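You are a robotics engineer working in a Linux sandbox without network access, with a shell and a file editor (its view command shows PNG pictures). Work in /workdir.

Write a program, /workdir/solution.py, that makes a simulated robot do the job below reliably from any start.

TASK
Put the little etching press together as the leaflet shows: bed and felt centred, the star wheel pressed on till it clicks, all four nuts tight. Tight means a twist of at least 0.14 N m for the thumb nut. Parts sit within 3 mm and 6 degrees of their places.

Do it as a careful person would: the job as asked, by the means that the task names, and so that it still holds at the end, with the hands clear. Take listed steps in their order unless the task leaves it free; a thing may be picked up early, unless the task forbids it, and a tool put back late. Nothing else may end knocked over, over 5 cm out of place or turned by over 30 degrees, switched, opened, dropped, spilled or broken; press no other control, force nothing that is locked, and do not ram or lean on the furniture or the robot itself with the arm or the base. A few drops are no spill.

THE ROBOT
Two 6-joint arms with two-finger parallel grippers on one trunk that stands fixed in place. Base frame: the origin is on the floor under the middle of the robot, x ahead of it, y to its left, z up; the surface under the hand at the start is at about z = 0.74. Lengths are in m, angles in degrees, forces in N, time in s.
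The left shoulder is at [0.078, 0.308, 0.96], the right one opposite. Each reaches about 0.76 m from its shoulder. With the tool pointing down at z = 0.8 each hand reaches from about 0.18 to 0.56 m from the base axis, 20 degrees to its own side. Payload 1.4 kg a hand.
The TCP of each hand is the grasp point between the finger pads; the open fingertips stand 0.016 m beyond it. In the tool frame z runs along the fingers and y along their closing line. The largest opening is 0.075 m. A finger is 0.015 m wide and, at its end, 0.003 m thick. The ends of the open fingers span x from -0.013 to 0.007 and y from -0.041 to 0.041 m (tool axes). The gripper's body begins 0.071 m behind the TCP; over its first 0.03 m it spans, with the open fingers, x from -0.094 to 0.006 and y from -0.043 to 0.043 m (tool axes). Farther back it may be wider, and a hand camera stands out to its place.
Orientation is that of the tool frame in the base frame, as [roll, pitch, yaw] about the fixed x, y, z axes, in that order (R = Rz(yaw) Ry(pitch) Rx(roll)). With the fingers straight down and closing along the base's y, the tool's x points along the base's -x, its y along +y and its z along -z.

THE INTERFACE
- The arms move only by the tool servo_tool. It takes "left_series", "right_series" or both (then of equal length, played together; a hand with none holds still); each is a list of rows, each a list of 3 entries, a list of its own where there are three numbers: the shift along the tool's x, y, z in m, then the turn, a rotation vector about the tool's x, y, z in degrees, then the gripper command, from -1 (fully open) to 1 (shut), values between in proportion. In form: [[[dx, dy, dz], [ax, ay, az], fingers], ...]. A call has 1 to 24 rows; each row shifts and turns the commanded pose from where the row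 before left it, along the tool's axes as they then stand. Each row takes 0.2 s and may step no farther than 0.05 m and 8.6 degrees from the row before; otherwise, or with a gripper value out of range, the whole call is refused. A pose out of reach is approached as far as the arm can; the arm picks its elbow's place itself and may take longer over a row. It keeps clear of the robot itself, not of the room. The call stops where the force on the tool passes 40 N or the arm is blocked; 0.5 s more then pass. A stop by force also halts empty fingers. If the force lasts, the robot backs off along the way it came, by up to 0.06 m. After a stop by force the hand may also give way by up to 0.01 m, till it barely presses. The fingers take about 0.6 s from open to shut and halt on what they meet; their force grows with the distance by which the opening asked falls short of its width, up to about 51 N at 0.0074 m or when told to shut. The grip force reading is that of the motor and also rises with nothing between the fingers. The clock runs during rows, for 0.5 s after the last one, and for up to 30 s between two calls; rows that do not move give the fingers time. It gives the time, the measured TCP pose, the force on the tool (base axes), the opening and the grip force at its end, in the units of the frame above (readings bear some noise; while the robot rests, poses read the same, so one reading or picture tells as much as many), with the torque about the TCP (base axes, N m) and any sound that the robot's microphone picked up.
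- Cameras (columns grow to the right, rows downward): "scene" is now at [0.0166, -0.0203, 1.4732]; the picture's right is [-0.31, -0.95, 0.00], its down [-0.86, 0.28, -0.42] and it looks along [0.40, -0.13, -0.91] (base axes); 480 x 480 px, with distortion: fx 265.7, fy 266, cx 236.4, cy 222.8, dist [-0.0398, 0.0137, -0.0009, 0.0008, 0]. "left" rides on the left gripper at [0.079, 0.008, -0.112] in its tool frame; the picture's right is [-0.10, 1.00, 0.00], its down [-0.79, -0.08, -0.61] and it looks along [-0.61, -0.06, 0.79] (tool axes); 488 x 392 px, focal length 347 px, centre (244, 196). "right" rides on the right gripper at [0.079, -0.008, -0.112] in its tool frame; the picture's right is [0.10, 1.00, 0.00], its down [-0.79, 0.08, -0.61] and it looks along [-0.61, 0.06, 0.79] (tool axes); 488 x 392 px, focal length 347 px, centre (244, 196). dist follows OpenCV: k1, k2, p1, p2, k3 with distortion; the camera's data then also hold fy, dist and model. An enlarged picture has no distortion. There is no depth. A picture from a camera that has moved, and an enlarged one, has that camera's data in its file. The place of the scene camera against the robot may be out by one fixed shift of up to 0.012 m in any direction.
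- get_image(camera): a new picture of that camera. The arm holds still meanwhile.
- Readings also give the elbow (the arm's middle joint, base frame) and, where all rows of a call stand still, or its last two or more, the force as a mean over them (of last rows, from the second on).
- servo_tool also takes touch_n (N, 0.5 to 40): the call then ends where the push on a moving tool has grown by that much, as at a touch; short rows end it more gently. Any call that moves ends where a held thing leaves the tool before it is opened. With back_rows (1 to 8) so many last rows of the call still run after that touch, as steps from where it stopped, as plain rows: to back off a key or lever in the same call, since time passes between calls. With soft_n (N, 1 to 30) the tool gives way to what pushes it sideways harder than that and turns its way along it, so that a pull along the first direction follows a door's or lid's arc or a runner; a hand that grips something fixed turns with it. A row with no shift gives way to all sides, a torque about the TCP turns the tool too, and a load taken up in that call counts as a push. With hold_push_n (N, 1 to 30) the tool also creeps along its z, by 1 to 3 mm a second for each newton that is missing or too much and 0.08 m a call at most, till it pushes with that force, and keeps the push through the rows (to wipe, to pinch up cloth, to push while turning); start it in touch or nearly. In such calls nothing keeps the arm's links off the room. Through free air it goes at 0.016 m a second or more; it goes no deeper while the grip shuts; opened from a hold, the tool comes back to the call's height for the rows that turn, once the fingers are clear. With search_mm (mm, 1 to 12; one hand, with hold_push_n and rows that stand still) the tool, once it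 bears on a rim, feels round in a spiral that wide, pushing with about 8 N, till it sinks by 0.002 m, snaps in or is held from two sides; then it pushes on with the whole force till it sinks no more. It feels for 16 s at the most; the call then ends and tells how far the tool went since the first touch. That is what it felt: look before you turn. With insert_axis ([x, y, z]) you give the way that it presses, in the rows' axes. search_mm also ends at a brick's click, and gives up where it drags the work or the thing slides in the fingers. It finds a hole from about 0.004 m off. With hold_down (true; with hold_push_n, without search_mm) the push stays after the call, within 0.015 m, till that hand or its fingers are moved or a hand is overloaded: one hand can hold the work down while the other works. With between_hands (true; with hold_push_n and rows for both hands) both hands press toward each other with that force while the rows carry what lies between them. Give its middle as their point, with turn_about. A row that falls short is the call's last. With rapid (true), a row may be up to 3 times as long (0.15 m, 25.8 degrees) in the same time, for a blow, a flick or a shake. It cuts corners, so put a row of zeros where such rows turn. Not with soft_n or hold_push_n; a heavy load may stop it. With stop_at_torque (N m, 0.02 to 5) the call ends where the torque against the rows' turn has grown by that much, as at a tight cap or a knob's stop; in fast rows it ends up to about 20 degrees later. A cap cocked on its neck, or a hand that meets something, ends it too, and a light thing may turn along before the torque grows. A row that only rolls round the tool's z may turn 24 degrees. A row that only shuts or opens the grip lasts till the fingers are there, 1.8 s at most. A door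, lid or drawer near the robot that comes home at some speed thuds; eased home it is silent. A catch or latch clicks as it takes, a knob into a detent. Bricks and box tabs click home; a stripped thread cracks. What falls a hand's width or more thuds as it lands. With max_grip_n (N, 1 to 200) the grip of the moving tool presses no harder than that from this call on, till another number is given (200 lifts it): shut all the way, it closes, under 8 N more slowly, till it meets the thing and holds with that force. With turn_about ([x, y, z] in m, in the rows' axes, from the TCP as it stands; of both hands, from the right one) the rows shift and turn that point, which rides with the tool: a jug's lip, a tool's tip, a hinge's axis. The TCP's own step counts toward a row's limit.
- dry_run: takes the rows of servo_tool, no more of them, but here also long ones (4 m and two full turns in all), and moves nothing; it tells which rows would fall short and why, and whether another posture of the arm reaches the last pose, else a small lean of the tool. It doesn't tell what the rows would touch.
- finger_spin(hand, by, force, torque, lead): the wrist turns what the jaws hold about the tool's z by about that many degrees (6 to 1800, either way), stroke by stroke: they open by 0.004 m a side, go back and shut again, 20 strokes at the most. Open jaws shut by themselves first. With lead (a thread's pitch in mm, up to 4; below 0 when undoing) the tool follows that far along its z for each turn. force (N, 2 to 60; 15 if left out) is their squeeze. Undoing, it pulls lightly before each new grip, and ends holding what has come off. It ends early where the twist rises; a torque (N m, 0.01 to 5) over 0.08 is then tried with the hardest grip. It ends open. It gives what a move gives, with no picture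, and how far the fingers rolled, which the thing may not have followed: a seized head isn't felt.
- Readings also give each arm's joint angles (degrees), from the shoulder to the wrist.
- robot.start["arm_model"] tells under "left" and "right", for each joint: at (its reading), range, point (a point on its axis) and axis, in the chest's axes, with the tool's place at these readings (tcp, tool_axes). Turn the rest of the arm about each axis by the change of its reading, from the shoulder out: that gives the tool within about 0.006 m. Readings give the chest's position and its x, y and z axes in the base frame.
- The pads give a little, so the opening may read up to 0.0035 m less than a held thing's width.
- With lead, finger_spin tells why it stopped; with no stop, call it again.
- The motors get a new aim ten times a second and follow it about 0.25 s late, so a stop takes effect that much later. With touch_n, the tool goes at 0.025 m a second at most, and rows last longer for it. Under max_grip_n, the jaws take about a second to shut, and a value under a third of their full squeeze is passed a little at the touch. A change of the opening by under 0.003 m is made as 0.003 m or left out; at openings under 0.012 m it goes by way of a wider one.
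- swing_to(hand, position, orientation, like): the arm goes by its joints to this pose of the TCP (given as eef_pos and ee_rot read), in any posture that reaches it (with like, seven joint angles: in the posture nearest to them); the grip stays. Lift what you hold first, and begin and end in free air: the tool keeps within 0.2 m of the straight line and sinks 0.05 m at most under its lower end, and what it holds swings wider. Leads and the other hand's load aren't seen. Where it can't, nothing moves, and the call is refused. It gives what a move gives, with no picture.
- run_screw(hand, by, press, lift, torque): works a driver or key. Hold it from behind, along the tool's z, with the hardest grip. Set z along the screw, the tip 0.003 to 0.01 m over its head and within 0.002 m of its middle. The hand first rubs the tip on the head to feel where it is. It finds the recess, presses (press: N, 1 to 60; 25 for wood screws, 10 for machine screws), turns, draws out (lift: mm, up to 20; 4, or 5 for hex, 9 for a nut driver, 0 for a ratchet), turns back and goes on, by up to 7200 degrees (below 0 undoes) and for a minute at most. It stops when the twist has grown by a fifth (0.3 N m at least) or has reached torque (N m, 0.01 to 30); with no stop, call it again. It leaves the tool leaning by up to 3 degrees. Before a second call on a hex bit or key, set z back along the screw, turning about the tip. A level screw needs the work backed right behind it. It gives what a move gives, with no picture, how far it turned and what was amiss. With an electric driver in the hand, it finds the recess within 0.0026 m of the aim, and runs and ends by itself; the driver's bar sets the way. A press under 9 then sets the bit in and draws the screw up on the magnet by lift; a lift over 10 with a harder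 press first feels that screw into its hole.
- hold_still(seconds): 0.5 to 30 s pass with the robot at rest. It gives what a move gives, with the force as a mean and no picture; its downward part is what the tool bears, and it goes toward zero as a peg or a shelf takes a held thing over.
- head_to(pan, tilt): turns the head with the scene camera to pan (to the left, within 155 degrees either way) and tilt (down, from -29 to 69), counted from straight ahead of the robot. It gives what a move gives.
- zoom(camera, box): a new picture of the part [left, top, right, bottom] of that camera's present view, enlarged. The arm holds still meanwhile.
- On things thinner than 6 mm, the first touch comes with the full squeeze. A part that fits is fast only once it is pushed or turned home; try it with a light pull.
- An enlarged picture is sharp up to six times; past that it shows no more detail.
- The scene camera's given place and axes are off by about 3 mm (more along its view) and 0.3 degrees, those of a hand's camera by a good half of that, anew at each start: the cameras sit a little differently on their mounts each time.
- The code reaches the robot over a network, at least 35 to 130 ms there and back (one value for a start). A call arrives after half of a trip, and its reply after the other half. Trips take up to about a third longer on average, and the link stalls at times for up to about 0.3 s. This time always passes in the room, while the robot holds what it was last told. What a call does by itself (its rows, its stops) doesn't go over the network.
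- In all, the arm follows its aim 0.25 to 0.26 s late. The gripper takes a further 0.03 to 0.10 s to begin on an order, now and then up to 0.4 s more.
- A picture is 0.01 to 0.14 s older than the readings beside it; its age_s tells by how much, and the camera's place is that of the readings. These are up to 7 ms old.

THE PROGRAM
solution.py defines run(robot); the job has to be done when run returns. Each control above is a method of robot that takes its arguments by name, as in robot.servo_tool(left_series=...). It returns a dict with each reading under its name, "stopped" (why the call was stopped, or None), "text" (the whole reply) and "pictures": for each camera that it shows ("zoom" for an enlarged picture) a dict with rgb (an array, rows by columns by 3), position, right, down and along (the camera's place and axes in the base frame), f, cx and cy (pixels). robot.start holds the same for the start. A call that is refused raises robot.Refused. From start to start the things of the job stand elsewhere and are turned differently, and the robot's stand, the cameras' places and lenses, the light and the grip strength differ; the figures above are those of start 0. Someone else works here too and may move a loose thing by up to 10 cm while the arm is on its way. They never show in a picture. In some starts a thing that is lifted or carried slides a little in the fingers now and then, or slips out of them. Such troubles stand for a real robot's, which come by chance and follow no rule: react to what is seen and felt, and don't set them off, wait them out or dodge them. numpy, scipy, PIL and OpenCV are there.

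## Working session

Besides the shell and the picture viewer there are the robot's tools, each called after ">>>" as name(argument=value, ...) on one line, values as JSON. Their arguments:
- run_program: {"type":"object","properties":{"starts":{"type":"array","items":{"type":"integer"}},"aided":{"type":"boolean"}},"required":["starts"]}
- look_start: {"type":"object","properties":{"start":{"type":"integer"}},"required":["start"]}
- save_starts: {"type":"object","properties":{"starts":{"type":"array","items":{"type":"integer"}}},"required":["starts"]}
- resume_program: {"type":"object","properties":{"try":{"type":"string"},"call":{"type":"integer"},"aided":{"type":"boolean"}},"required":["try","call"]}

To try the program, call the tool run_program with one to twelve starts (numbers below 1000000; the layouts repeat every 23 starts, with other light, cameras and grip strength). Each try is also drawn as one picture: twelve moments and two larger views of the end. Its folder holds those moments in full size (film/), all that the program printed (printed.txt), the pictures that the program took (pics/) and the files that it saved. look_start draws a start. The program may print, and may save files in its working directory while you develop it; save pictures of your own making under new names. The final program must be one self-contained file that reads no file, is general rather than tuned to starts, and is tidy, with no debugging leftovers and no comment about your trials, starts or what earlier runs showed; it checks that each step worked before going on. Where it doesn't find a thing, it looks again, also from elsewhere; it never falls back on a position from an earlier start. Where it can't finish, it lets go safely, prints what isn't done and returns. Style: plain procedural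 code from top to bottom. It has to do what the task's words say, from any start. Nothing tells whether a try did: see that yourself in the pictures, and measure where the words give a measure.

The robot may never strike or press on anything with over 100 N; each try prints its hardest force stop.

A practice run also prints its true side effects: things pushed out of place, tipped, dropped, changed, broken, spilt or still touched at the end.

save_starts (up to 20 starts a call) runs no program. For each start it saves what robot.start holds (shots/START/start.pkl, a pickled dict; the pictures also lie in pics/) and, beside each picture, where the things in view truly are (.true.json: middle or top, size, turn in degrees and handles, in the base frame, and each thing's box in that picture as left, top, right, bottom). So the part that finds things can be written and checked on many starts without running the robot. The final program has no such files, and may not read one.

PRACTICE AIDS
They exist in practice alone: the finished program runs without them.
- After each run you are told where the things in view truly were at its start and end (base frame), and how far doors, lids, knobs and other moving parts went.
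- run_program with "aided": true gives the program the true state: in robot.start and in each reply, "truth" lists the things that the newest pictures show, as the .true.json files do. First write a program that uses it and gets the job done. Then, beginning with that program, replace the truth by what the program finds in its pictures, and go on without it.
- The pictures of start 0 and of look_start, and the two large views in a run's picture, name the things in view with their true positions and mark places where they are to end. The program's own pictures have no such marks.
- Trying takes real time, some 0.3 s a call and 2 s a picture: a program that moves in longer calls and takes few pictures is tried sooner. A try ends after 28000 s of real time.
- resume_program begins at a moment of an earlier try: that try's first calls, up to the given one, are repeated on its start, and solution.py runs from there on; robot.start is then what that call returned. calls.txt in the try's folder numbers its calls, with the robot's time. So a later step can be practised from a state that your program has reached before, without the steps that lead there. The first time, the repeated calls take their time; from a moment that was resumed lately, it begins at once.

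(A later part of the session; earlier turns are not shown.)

```bash
cd /workdir; cat src/55* src/70*
```

```text
# ---------------------------------------------------------------- finding things

# Colours as the logarithms of red over green and of blue over green, with the table's colour as the anchor.
TINTS = dict(green=[(-0.14, -0.14), (-0.14, -0.25)], wood=[(0.15, -0.25), (0.22, -0.33)],
             blue=[(-0.25, 0.3), (-0.15, 0.2)], red=[(1.1, -0.15), (0.85, -0.1)], brown=[(0.47, -0.22)],
             brass=[(0.26, -0.62), (0.4, -0.9), (0.05, -0.55)], grey=[(0, 0.03), (0.03, -0.04)])
TINT_NAMES = list(TINTS) + ['white', 'black']
LOOKS = dict(base='blue', cheek='blue brass', bed='brown', bridge='red', felt='white', guide='white grey',
             drive='grey white', top='black grey', wheel='black grey white red', block='brass', nut='brass')

# The ways that a part may lie: its tilt about x, after a spin about z.
RESTS = dict(base=[(0, 0)], cheek=[(0, 0), (90, 0), (90, 90), (180, 0)], bed=[(0, 0), (90, 0)], felt=[(0, 0)],
             wheel=[(0, 0)], drive=[(0, 0)], top=[(0, 0), (90, 0)], guide=[(0, 0)], bridge=[(0, 0), (90, 0)],
             block=[(0, 0), (180, 0), (90, 0), (90, 90)], nut=[(0, 0), (180, 0), (90, 15)])

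# Parts that are laid out on sleepers, and all those that leave sleepers or chocks behind.
RAISED = ('bed', 'felt', 'bridge')
RACKED = RAISED + ('drive', 'top')


def rests(kind):
    return [turn(X, tilt) @ turn(Z, spin) for tilt, spin in RESTS[kind]]


@functools.cache
def any_way(kind):
    """Turns of a part that bring each of its sides up, but for its symmetries, in steps of about 20 degrees."""
    kept = []
    for tilt, spin in itertools.product(range(0, 181, 20), range(0, 360, 10)):
        T = turn(X, tilt) @ turn(Z, spin)
        ups = symmetries(kind)[:, :3, :3] @ T[2, :3]
        if all(angle_between(ups, A[2, :3]).min() > 17 for A in kept):
            kept.append(T)
    return kept


def tints(view):
    """The name (as an index) of each pixel's colour."""
    light = np.log(view.smooth + 4)
    colour = np.stack([light[..., 0] - light[..., 1], light[..., 2] - light[..., 1], light.mean(2)], -1)
    greenish = (colour[..., 0] < -0.07) & (colour[..., 1] < -0.04)
    if greenish.mean() > 0.03:
        colour -= np.median(colour[greenish], axis=0) - [-0.14, -0.14, 0]
    else:
        colour[..., 2] -= np.median(colour[..., 2])
    index = np.argmin([np.min([(colour[..., 0] - a) ** 2 + (colour[..., 1] - b) ** 2 for a, b in samples], axis=0)
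                       for samples in TINTS.values()], axis=0)
    name = TINT_NAMES.index
    index[(index == name('grey')) & (colour[..., 2] > 0.2)] = name('white')
    index[(index == name('grey')) & (colour[..., 2] < -0.5)] = name('black')
    index[(index == name('wood')) & (view.smooth[..., 1] > 228)] = name('brass')
    return index


def tinted(view, names):
    if not hasattr(view, 'tints'):
        view.tints = tints(view)
    return np.isin(view.tints, [TINT_NAMES.index(name) for name in names.split()]).astype(np.uint8)


def on_plane(view, uv, height):
    """The points at a height that pixels show."""
    C = where(view.camera)
    rays = np.c_[(np.atleast_2d(uv) - view.centre) / view.f, np.ones(len(np.atleast_2d(uv)))] @ C[:3, :3].T
    return spot(C) + rays * (height - C[2, 3]) / np.minimum(rays[:, 2:], -0.05)


def floors():
    """The level tops that things may lie on, the lowest first: half their sizes, their poses and their heights."""
    tops = [(board.shape.high[:2], where(board), TABLE + BOARD) for board in world.boards]
    if world.base.found:
        tops.append((np.array([104.5, 50.2]), where(world.base), TABLE + FEET + 12))
    return tops + [(part.shape.high[:2], where(part), spot(where(part))[2] + part.shape.high[2])
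                   for part in world.parts if part.seated and part.kind in LAYERS]


def ground(points):
    """The height of the table, board or press under each point."""
    heights = np.full(points.shape[:-1], TABLE)
    for half, T, height in floors():
        heights[(np.abs(apply(inverse(T), points)[..., :2]) < half).all(-1) & (points[..., 2] > height - 20)] = height
    return heights


def over_board(T):
    """Whether a pose lies over a board, where there may be sleepers or chocks under a part."""
    return any((np.abs(spot(inverse(where(board)) @ T)[:2]) < board.shape.high[:2] + 25).all() for board in world.boards)


def floor_seen(view, uv):
    """The height of the floor that something small at a pixel lies on."""
    return max([TABLE] + [height for _, _, height in floors() if ground(on_plane(view, uv, height + 7))[0] >= height])


def inside_table(points):
    """How far points are inside the table's rim."""
    return -(points[..., :2] @ world.table[:, :2].T + world.table[:, 2]).max(-1)


def grounded(shape, T):
    """The pose T let down (or lifted) until the shape touches the table or a board."""
    points = apply(T, shape.probes)
    return shift(-(points[..., 2] - ground(points)).min(-1)[..., None] * Z) @ T


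def silhouette(solids, T, view, low=(0, 0), size=None, scale=1.0):
    """The mask of convex solids at T in a view, or in a scaled cut of it."""
    mask = np.zeros((view.size if size is None else size)[::-1], np.uint8)
    M = inverse(where(view.camera)) @ T
    for corners in solids:
        uv = ((pixels(view, apply(M, corners)) - low) * scale - 0.5).clip(-4000, 8000)
        cv2.fillConvexPoly(mask, cv2.convexHull((uv * 8).astype(np.int32)), 1, shift=3)
    return mask


def blobs(mask, least):
    """The boxes (corner, size) and areas of the mask's patches of at least so many pixels."""
    count, labels, stats, _ = cv2.connectedComponentsWithStats(mask)
    return [(stats[i, :2], stats[i, 2:4], labels == i) for i in range(1, count) if stats[i, 4] >= least]


def guesses(kind, ways, view, mask, corner, size):
    """Ratings and poses in which a part's outline matches the mask within a box: a few for each way to lie."""
    shape = SHAPES[kind]
    middle = (shape.low + shape.high) / 2
    yaws = turn(Z, np.arange(0, 360, 10))
    poses = np.concatenate([yaws @ way for way in ways]) @ shift(-middle)
    floor = floor_seen(view, corner + size / 2)
    for _ in range(2):
        centres = spot(poses, middle)
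        places = on_plane(view, np.tile(corner + size / 2, (len(poses), 1)), np.maximum(centres[:, 2:], floor + 2))
        poses = grounded(shape, shift(places - centres) @ poses)
    uv = pixels(view, apply(inverse(where(view.camera)) @ poses, shape.corners))
    half = np.abs(uv - corner - size / 2).max() + 6
    scale = min(1.0, 36 / half)
    low, span = corner + size / 2 - half, np.full(2, int(2 * half * scale))
    pad = np.ceil(np.maximum(size - 0.7 * np.ptp(uv, axis=1).min(0), 12) * scale / 2).astype(int)
    cut = cv2.warpAffine(cv2.blur(mask.astype(np.float32), (int(1 / scale) | 1,) * 2),
                         np.c_[np.eye(2) * scale, pad - (low - 0.5) * scale - 0.5], tuple((span + 2 * pad).tolist()))
    chosen = []
    for group in poses.reshape(len(ways), -1, 4, 4):
        rated = []
        for T in group:
            inside = silhouette(shape.solids, T, view, low, span, scale).astype(np.float32)
            band = cv2.dilate(inside, np.ones((5, 5))) - inside
            match = cv2.matchTemplate(cut, inside / (inside.sum() + 1) - 0.8 * band / (band.sum() + 1), cv2.TM_CCORR)
            _, rating, _, at = cv2.minMaxLoc(match)
            there = on_plane(view, corner + size / 2 + (at - pad) / scale, spot(T, middle)[2])[0]
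            rated.append((rating, shift(there - spot(T, middle)) @ T))
        kept = []
        for rating, T in sorted(rated, key=lambda pair: -pair[0])[:16]:
            if len(kept) < 3 and not any(alike(kind, T, B, 6, 14) for _, B in kept):
                kept.append((rating, grounded(shape, T)))
        chosen += kept
    chosen.sort(key=lambda pair: -pair[0])
    return chosen[0][0], [T for rating, T in chosen if rating > max(0.3, chosen[0][0] - 0.2)]


def twins(kind, A, B):
    """The poses that look the same as A; round parts are spun to come as near as they can to B."""
    if kind in ROLLERS + ('nut',):
        flips = np.array([A] if kind in ('drive', 'nut') else [A, A @ turn(Z, 180)])
        spins = flips[:, None] @ (turn(Z, np.arange(0, 360, 30)) if kind == 'nut' else turn(Y, np.arange(0, 360, 2)))
        fits = (spins[..., :3, :3] * B[:3, :3]).sum((-1, -2))
        return spins[np.arange(len(flips)), fits.argmax(1)]
    turns = turn(Z, [0, 90, 180, 270] if kind == 'wheel' else [0, 180])
    if kind in ('bed', 'felt', 'bridge'):
        turns = np.concatenate([turns, turns @ turn(X, 180)])
    return A @ turns


def nearest_twin(kind, A, B):
    options = twins(kind, A, B)
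    return options[(options[:, :3, :3] * B[:3, :3]).sum((1, 2)).argmax()]


def alike(kind, A, B, mm, degrees):
    miss = between(nearest_twin(kind, A, B), B)
    return norm(miss[:3]) < mm and norm(miss[3:]) < degrees


def colour_share(part, T, view):
    """How much of the visible outline of a part at T has the part's colours."""
    uv = pixels(view, apply(inverse(where(view.camera)) @ T, part.shape.corners))
    low, high = uv.min(0).clip(0, view.size - 1).astype(int), uv.max(0).clip(1, view.size).astype(int)
    size = np.maximum(high - low, 1)
    inside = silhouette(part.shape.solids, T, view, low, size)
    for shape, B, _ in screens(part, view)[len(world.boards):]:
        if not in_sight(apply(T, part.shape.probes), spot(where(view.camera)), [(shape, B, 1.0)]).all():
            inside &= 1 - silhouette(shape.solids, B, view, low, size)
    mask = tinted(view, LOOKS[part.kind])[low[1]:low[1] + size[1], low[0]:low[0] + size[0]]
    return (mask & inside).sum() / (inside.sum() + 1)


def lying(kind, T):
    """The nearest pose in which a part lies flat, and how many degrees that is away."""
    if kind in ROLLERS and abs(T[2, 1]) < 0.7:
        ups = [T[:3, :3].T @ unit(Z - T[:3, 1] * T[2, 1])]
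    else:
        ups = [A[:3, :3].T @ Z for rest in rests(kind) for A in twins(kind, rest, T)]
    tilt = min((swing(T[:3, :3] @ up, Z) for up in ups), key=norm)
    return grounded(SHAPES[kind], nudge(T, np.r_[0, 0, 0, tilt])), norm(tilt)


def identify(part, view, poses, most):
    """The best fit of a part from these poses; it lies flat unless a tilt fits clearly better."""
    best = Record(quality=0.0)
    things = screens(part, view)
    for flat in (True, False):
        for T in [T for T in poses if not flat or lying(part.kind, T)[1] < 1][:most]:
            raised_by = SLEEPER / 2 * (part.kind in RAISED and over_board(T))
            depth = np.r_[unit(spot(T) - spot(where(view.camera))), 0, 0, 0]
            H = depth @ sway(view.camera, spot(T))
            sigmas = six((2, 1 + raised_by), (0.5, 5)) if flat else six((2, 3), (12, 6))
            cov = np.outer(depth, depth) * (H @ world.cov @ H) + np.diag(sigmas ** 2)
            found = fit(part.shape, shift(raised_by * Z) @ T, cov, view, things, 2)
            if found.score and found.score > best.quality:
                share = min(1, colour_share(part, found.T, view) / 0.8)
                found.quality, found.flat = (found.score - 0.04 * (not flat)) * np.sqrt(share), flat
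                found.quality -= sum(0.05 for place in world.phantoms if norm(place - spot(found.T)) < 15)
                best = max(best, found, key=lambda f: f.quality)
        if best.quality > 0.76:
            break
    return best


def register(part, view, found):
    """Take a part to lie where it was found."""
    eye, T = spot(where(view.camera)), found.T
    raised_by = SLEEPER / 2 * (part.kind in RAISED and over_board(T))
    for _ in range(2):
        resting = lying(part.kind, T)[0] if found.flat else grounded(part.shape, T)
        way = spot(T) - eye
        T = shift(way * (resting[2, 3] + raised_by - T[2, 3]) / way[2]) @ T
    restart(part, T, six(2, 1.5))
    part.found, part.sought, part.doubtful = True, False, found.quality < 0.78
    again = try_fit(part, view)
    restart(part, T, six((30, 0.3 + raised_by if found.flat else 3), 10))
    if again.score:
        learn(part, view, again)
    resting, tilt = lying(part.kind, part.T)
    if found.flat and tilt < 8:
        assume(part, resting, six(1e3, (0.05 if part is world.base else 0.3, 1e3)))


def unexplained(view, names, in_front=False):
    """The pixels of these colours that no known thing accounts for; with in_front, parts of other colours do not."""
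    mask = tinted(view, names)
    known = [(part.shape.solids, where(part)) for part in world.parts
             if part.found and not (in_front and set(names.split()).isdisjoint(LOOKS[part.kind].split()))]
    for solids, T in known + [([thing.footprint], np.eye(4)) for thing in world.fixtures]:
        if (apply(inverse(where(view.camera)) @ T, np.concatenate(solids))[:, 2] > 10).all():
            mask &= 1 - cv2.dilate(silhouette(solids, T, view), np.ones((3, 3), np.uint8))
    return mask


def leads(view, kinds, in_front):
    """Each patch of the colours of these kinds with each kind that it may be; the most promising come first."""
    mask = unexplained(view, LOOKS[kinds[0]], in_front)
    result = []
    for corner, size, patch in blobs(opened(cv2.morphologyEx(mask, cv2.MORPH_CLOSE, np.ones((3, 3))), 3), 60):
        place = on_plane(view, corner + size / 2, TABLE + 10)[0]
        per_mm = view.f / norm(place - spot(where(view.camera)))
        at_hand = inside_table(place) > -12 and norm((np.abs(place) - SHOULDER)[:2]) < 760 and per_mm > 0.7
        for kind in kinds:
            extent = np.sort(SHAPES[kind].high - SHAPES[kind].low) * per_mm
            big_enough = patch.sum() > (0.08 if kind == 'wheel' else 0.2) * extent[1:].prod()
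            if big_enough and size.max() < extent[2] * 3 + 60 * per_mm and at_hand:
                rating, poses = guesses(kind, rests(kind), view, mask, corner, size)
                result.append(Record(kind=kind, patch=(view, mask, corner, size), rating=rating, poses=poses, quality=0))
    return sorted(result, key=lambda lead: -lead.rating)


def follow_up(found, wanted, view):
    """Fit parts to the leads, first as they usually lie and then, while too few fit well, in any way at all."""
    examples = {part.kind: part for part in wanted}

    def short_of(kind, least=0.72):
        return sum(lead.quality > least and lead.kind == kind for lead in found) < sum(part.kind == kind for part in wanted)

    def take_up(lead, poses, most):
        best = identify(examples[lead.kind], view, poses, most)
        if best.quality > lead.quality:
            lead.quality, lead.fit = best.quality, best

    for lead in found:
        if len(examples) > 1 or short_of(lead.kind):
            take_up(lead, lead.poses, 8 if SHAPES[lead.kind].radius < 45 else 3)
    unclear = [lead for lead in found if lead.kind != 'base' and lead.rating > 0.25 and
               not any(rival.quality > 0.72 and rival.patch[2] is lead.patch[2] for rival in found)]
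    for lead in unclear[:4]:
        if short_of(lead.kind, 0.64 if lead.kind in ('wheel', 'drive', 'top') else 0.72):
< truncated lines 295-371 >
...silhouette(shape.solids, T, view), np.ones((41, 41)))
    for board in world.boards:
        mask &= 1 - silhouette(board.shape.solids, where(board), view)
    for _, _, patch in blobs(opened(cv2.morphologyEx(mask, cv2.MORPH_CLOSE, np.ones((5, 5))), 11), 4000):
        rim = hull_on_plane(view, patch, TABLE)
        area = cv2.contourArea(rim[:, :2].astype(np.float32))
        if area > least and inside_table(rim).max() > 80:
            shape = make_shape([prism(rim[:, :2], TABLE, TABLE + min(0.004 * area, 280))], 50)
            world.fixtures.append(Record(shape=shape, T=np.eye(4), on=None, found=True, footprint=rim))


# ---------------------------------------------------------------- choosing grasps

# How far out from its seat a part first meets the press, and how far out it may be let go.
ENTRY = dict(cheek=139, guide=13, drive=85, bed=55, felt=45, top=40, block=19, bridge=18, nut=8, wheel=13)
DROPS = dict(drive=(0, 18, 22, 26, 30, 34, 38), top=(5, 8), felt=(0, 2, 4), bed=(0, 2), block=(0, 2), guide=(0, 3, 6), nut=(6.5,))
SKEWS = np.array([(0, 0), (8, 0), (-8, 0), (0, 8), (0, -8), (7, 7), (7, -7), (-7, 7), (-7, -7), (16, 0), (-16, 0)])


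def sites(kind):
    """Where a part may be pinched, but for its symmetries: the middle, the closing line, the width and a cost."""
    if kind == 'base':
        return [([78, y * s, z], axis, width, 0) for s in SIGNS for z in (48, 56)
                for y, axis, width in ((35, Y, 9.8), (35, X, 17), (39, X, 17))]
    if kind == 'cheek':
        return [([22.75, 0, z], X, 32.5, 0) for z in (104, 98)] + [([18, 0, z], Y, 16, 2) for z in (100, 60)]
    if kind in ROLLERS:
        return [([0, y, 0], X, 14 if kind == 'guide' else 30, abs(y) / 10)
                for y in dict(guide=(0, 8, 19), top=(0, 8), drive=(0, 8, -8))[kind]]
    if kind == 'wheel':
        return [([0, 0, z], unit([1, 1, 0]), 22, abs(z - 26) / 3) for z in (28, 26)]
    if kind in LAYERS:
        half = SHAPES[kind].high
        return [([x, 0, 0], Y, 2 * half[1], x / 30) for x in (0, 50, 56, 62, 75, 88) if x < half[0] - 7]
    if kind == 'bridge':
        return [([x, 0, z], Y, 16, x / 8 + z / 2) for x in (0, 12) for z in (0, 2)] + [([0, y, 0], Z, 10, 1) for y in (0, 4)]
    if kind == 'block':
        return [([x, 0, z], Y, 23, x / 4 + abs(z - 6) / 6) for x in (0, 4) for z in (9, 5, 0)] + \
            [([0, y, z], X, 20, 2) for y in (0, 9) for z in (10, 5, 0)] + [([0, 0, 0], Z, 28, 1)]
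    return [([0, 0, z], turn(Z, 15)[:3, 0], 23.2, abs(z - 2) / 3) for z in (2, 4)]


@functools.cache
def grasps(kind):
    """The poses of the tool in a part's frame with which it can be held, with their depths, widths and costs."""
    found = []
    for centre, axis, width, cost in sites(kind):
        a = across(axis)[0]
        around = frame(np.array(centre, float), a, axis, np.cross(a, axis)) @ turn(Y, np.arange(0, 360, 10))
        around = np.concatenate([around, around @ turn(Z, 180)])
        around = around[around[:, 2, 2] < 0] if kind in ROLLERS else around
        for depth, shallowness in ((15, 6), (12, 1.2), (8, 0), (2, 0.2)):
            tools = around @ shift([0.4 * (16 - depth) - 1, 0, -depth])
            if kind in LAYERS and depth == 15:
                # By the very tips, these can be taken off a bare top even with a leaning tool.
                up = -np.sign(tools[:, 2, 2])
                lowest = (fingertips(tools, width)[..., 2] * up).min(0)
                tools = shift((up * (1.4 - SHAPES[kind].high[2] - lowest).clip(0))[:, None] * Z) @ tools
            free = apart(gripper_shape(round(width + 6)), tools, SHAPES[kind], np.eye(4), 3) > 1.8
            found += [(tool, depth, width, cost + shallowness) for tool in tools[free]]
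    return Record(**dict(zip(('poses', 'depths', 'widths', 'costs'), map(np.array, zip(*found)))))


def symmetries(kind, fine=False):
    """All turns of a part that leave it as it is; with fine, all after which it sits in its seat just as well."""
    if kind in ROLLERS:
        spins = turn(Y, np.arange(0, 360, 10))
        return spins if kind == 'drive' else np.concatenate([spins, turn(Z, 180) @ spins])
    if kind == 'nut' or kind == 'wheel' and fine:
        return turn(Z, np.arange(0, 360, 15 if fine else 30))
    return twins(kind, np.eye(4), None)


def way_out(kind):
    """The direction in which a part comes off the press, in the base's frame."""
    return -Y if kind == 'wheel' else Z


def reach_cost(arm, tools, moves=()):
    """A cost for tool poses (infinite if they are out of reach) that also have to be reached after the moves."""
    lean = angle_between(tools[..., :3, 2], -Z)
    margin = np.zeros(lean.shape)
    near = lean < 80
    for move in [0 * Z, *moves]:
        if near.any():
            now = leeway(arm, shift(np.broadcast_to(move, lean.shape + (3,))[near]) @ tools[near])
            margin[near] = np.where(margin[near] > 0, np.minimum(margin[near], now), now)
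            near = margin > 2
    cost = 0.03 * (16 - margin).clip(0) ** 2 + 0.4 * (7 - margin).clip(0) ** 2 + (lean / 35) ** 2
    return np.where(near, cost, np.inf)


def room_cost(tools, widths, things, moves, least=1):
    """A cost for how near the open gripper comes to things at these poses and after the moves; infinite under least."""
    cost = np.zeros(len(tools))
    for width in np.unique(widths.round()):
        some = np.flatnonzero(widths.round() == width)
        shape = gripper_shape(int(min(width + 7, WIDEST)))
        room = clearance(shape, tools[some], things, 7)
        for move in moves:
            free = room > least
            room[free] = np.minimum(room[free], clearance(shape, shift(move) @ tools[some[free]], things, 7))
        cost[some] = np.where(room > least, 0.25 * (7 - room) ** 2, np.inf)
    return cost


def fingertips(tools, widths):
    """The corners of the open fingers' ends."""
    return np.stack([spot(tools, [x, 0, 16]) + s * (np.asarray(widths)[..., None] / 2 + 5) * tools[..., :3, 1]
                     for x in (-5, 7) for s in SIGNS])


def ground_cost(tools, widths):
    """A cost for how near the gripper comes to the ground, and its fingertips to where they have met something unseen."""
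    tips = fingertips(tools, widths)
    floor = ground(tips)
    bulges = tools[..., 2, :] @ np.array([[x, s * y, z, 1] for x, y, z in BULGES for s in SIGNS]).T
    room = np.minimum((tips[..., 2] - floor).min(0), bulges.min(-1) - floor.min(0))
    bumps = sum(3 * np.exp(-(norm(tips - bump) / 9) ** 2).sum(0) for bump in world.bumps)
    return np.where(room > 0.8, 0.25 * (7 - room).clip(0) ** 2 + bumps, np.inf)


def cheapest(costs, count):
    """The indices of so many of the least finite costs."""
    order = np.argsort(costs, axis=None, kind='stable')[:count]
    return order[np.isfinite(costs.flat[order])]


def picks(arm, part, T, costs, enough=12, ignored=()):
    """The best ways to take a part that lies at T, with these costs for its grasps; skewed ones if need be."""
    options, things, found = grasps(part.kind), obstacles(arm, [part, *ignored]), []
    T = max(T, grounded(part.shape, T), key=lambda pose: pose[2, 3]) if part.on is None else T
    usable = np.flatnonzero(np.isfinite(costs))
    pivots = shift(options.depths[usable, None] * Z)
    for skews in (SKEWS[:1], SKEWS[1:] if part.kind not in ROLLERS + ('base', 'cheek') else SKEWS[:0]):
        if not len(usable) or not len(skews) or found and min(pick.own for pick in found) < 9:
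            break
        square = symmetries(part.kind)[:, None] @ options.poses[usable]
        holds = square @ pivots @ turn(np.c_[skews[:, 0], 0 * skews[:, 0], skews[:, 1]])[:, None, None] @ inverse(pivots)
        skew, _, which = np.indices(holds.shape[:3]).reshape(3, -1)
        holds, square = holds.reshape(-1, 4, 4), np.broadcast_to(square, holds.shape).reshape(-1, 4, 4)
        widths = options.widths[usable[which]] + norm(skews[skew]) / 2
        own = reach_cost(arm, T @ holds, [30 * Z]) + norm(skews[skew]) / 3
        own[options.depths[usable[which]] + widths / 2 * np.sin(np.abs(skews[skew, 0]) * RAD) > 15.5] = np.inf
        rough = own + costs[usable[which]] + ground_cost(T @ holds, widths)
        count = len(found)
        for batch in np.array_split(cheapest(rough, 1200), 12):
            room = room_cost(T @ holds[batch], widths[batch], things, [15 * Z, 35 * Z])
            for i, extra in zip(batch, room):
                if extra < np.inf and apart(gripper_shape(round(widths[i] + 6)), shift(np.arange(0, 91, 6)[:, None] * Z)
                                            @ T @ holds[i], part.shape, T, 3).min() > 0.8:
                    found.append(Record(cost=own[i] + costs[usable[which[i]]] + extra, own=own[i] + extra, arm=arm,
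                                        index=usable[which[i]], hold=holds[i], square=square[i], span=widths[i],
                                        width=options.widths[usable[which[i]]]))
            if len(found) >= count + enough:
                break
    return sorted(found, key=lambda pick: pick.cost)


def entry_cost(kind, tools, widths, things, out, least=1):
    """The costs of the room that the gripper has on its way to these poses at a seat, and the heights to let go at."""
    costs, drops = np.full(len(tools), np.inf), np.zeros(len(tools))
    todo = np.arange(len(tools))
    for drop in DROPS.get(kind, [0]):
        moves = [(ENTRY[kind] + 15 - drop) * share * out for share in (0.3, 0.65, 1)]
        cost = room_cost(shift(drop * out) @ tools[todo], widths[todo], things, moves, least) + drop / 3
        better = cost < costs[todo]
        costs[todo[better]], drops[todo[better]] = cost[better], drop
        todo = todo[costs[todo] > drop / 3 + 2]
    return costs, drops


@functools.cache
def ways(kind, number):
    """The poses of the tool in the base's frame that bring a part to a seat, with their grasps and costs."""
    B, options = shift((TABLE + FEET) * Z), grasps(kind)
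    order = list(SEATS)
    things = [(SHAPES['base'], B), (make_shape([box(-400, 400, -400, 400, 0, BOARD + 6)], 400), shift(TABLE * Z))]
    things += [(SWEPT_WHEEL if other_kind == 'wheel' else SHAPES[other_kind], B @ seat)
               for other_kind in order[:order.index(kind) + 1] for i, seat in enumerate(SEATS[other_kind])
               if (other_kind, i) != (kind, number)]
    tools = (SEATS[kind][number] @ symmetries(kind, True))[:, None] @ options.poses
    steep = tools[..., 2, 2] < -dict(nut=0.76, wheel=0.4).get(kind, 0.55)
    tools, index = tools[steep], np.nonzero(steep)[1]
    costs = entry_cost(kind, B @ tools, options.widths[index], things, way_out(kind))[0]
    good = np.isfinite(costs)
    return Record(tools=tools[good], index=index[good], costs=costs[good])


def about_rod(tools, angle):
    """Poses of the tool at a nut, in the base's frame, turned clockwise about the nut's rod."""
    rods = shift(np.sign(spot(tools)) * [*RODS[0], 0])
    return rods @ turn(Z, -np.asarray(angle)) @ inverse(rods) @ tools


def push_lead(arm, u, B):
    """By how many degrees for each newton the joints' aims have to lead, to push the wheel along its shaft."""
    hub, way = spot(B, spot(SEATS['wheel'][0])), B[..., :3, 1]
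    torques = [(np.cross(hub - spot(T), way) * (T[..., :3, :3] @ axis)).sum(-1) for T, axis in zip(links(arm, u), JOINT_AXES)]
    return np.stack(torques, -1) / 1000 / STIFFNESS


def work_cost(arm, kind, B, tools, stroke=60):
    """A cost for reaching these poses of the tool at a seat, with the base at B, and for pushing or turning there."""
    out = (B[..., :3, :3] @ way_out(kind)) * (ENTRY[kind] + 20)
    if kind == 'nut':
        return sum(reach_cost(arm, B @ about_rod(tools, stroke * share), [out]) for share in (0, 0.5, 1))
    costs = reach_cost(arm, B @ tools, [out])
    near = np.isfinite(costs)
    if kind == 'wheel' and near.any():
        u = solve(arm, (B @ tools)[near])
        lead = 32 * push_lead(arm, u, np.broadcast_to(B, near.shape + (4, 4))[near])
        costs[near] += (norm(lead) / 10) ** 2 + (3 - leeway(arm, forward(arm, u + lead))).clip(0)
        bracing = zip(np.moveaxis(brace_costs(other(arm), B), -1, 0), crowding(tools))
        costs += functools.reduce(np.minimum, (reach + crowd for reach, crowd in bracing), 35)
    return costs


def seat_costs(arm, kind, number, B):
    """For each grasp, the cost of taking a part to a seat with it."""
    way, costs = ways(kind, number), np.full(len(grasps(kind).costs), np.inf)
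    np.minimum.at(costs, way.index, way.costs + work_cost(arm, kind, B, way.tools))
    return costs + grasps(kind).costs


def seat_plan(arm, part, number, hold, width):
    """The best turn in its seat for a part that is held so, and the height to let go at; or None."""
    B, seats = where(world.base), SEATS[part.kind][number] @ symmetries(part.kind, True)
    costs = work_cost(arm, part.kind, B, seats @ hold)
    near = cheapest(costs, 40)
    room, drops = entry_cost(part.kind, B @ seats[near] @ hold, np.full(len(near), width), obstacles(arm, [part]),
                             B[:3, :3] @ way_out(part.kind), 0)
    for i in cheapest(costs[near] + room, 1):
        return Record(number=number, seat=seats[near[i]], drop=drops[i], cost=costs[near[i]] + room[i])


def direct_picks(part, number, T):
    """The ways to take a part from the pose T straight to a seat, the best first."""
    found = [pick for arm in world.arms for pick in picks(arm, part, T, seat_costs(arm, part.kind, number, where(world.base)))]
    return sorted(found, key=lambda pick: pick.cost)


@functools.cache
def braces():
    """The poses of the tool, in the base's frame, whose shut fingers hold the press down by a cheek; and their costs."""
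    B = shift((TABLE + FEET) * Z)
    x, y, against, aside, heading = np.array(list(itertools.product(
        (-15.5, 15.5), (-38, 38), (-15, 0, 15, 30), (-25, -12, 0, 12, 25), range(0, 360, 45)))).T
    tools = (shift(np.c_[x, y, 124 + 0 * x]) @ turn(X, -against) @ turn(Y, aside) @ pointing(heading)
             @ shift([-1, 0, -16]))
    things = [(SHAPES['base'], B)] + [(SHAPES['cheek'], B @ seat) for seat in SEATS['cheek']]
    costs = room_cost(B @ shift(8 * Z) @ tools, np.full(len(tools), -7), things, [20 * Z, 45 * Z]) / 2
    costs += (against / 25) ** 2 + (aside / 17) ** 2 + 2 * (against < 0)
    return Record(tools=tools[costs < 6], costs=costs[costs < 6])


def crowding(tools):
    """For each brace and each of these poses of the hand at the wheel, a cost for how near the two hands come."""
    centres, radii = np.array([[90, 0, -128], [-40, 0, -80], [-44, 0, -170], [0, 0, -25]]), np.array([32, 60, 50, 28])
    ways_across = apply(braces().tools, centres)[:, None, :, None] - apply(tools, centres)[:, None]
    return (25 - (norm(ways_across) - radii - radii[:, None]).min((2, 3))).clip(0) ** 2 / 60


def brace_costs(arm, B):
    """For each brace, the cost of reaching it with the base at B."""
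    return reach_cost(arm, B[..., None, :, :] @ braces().tools, [40 * Z]) + braces().costs
```

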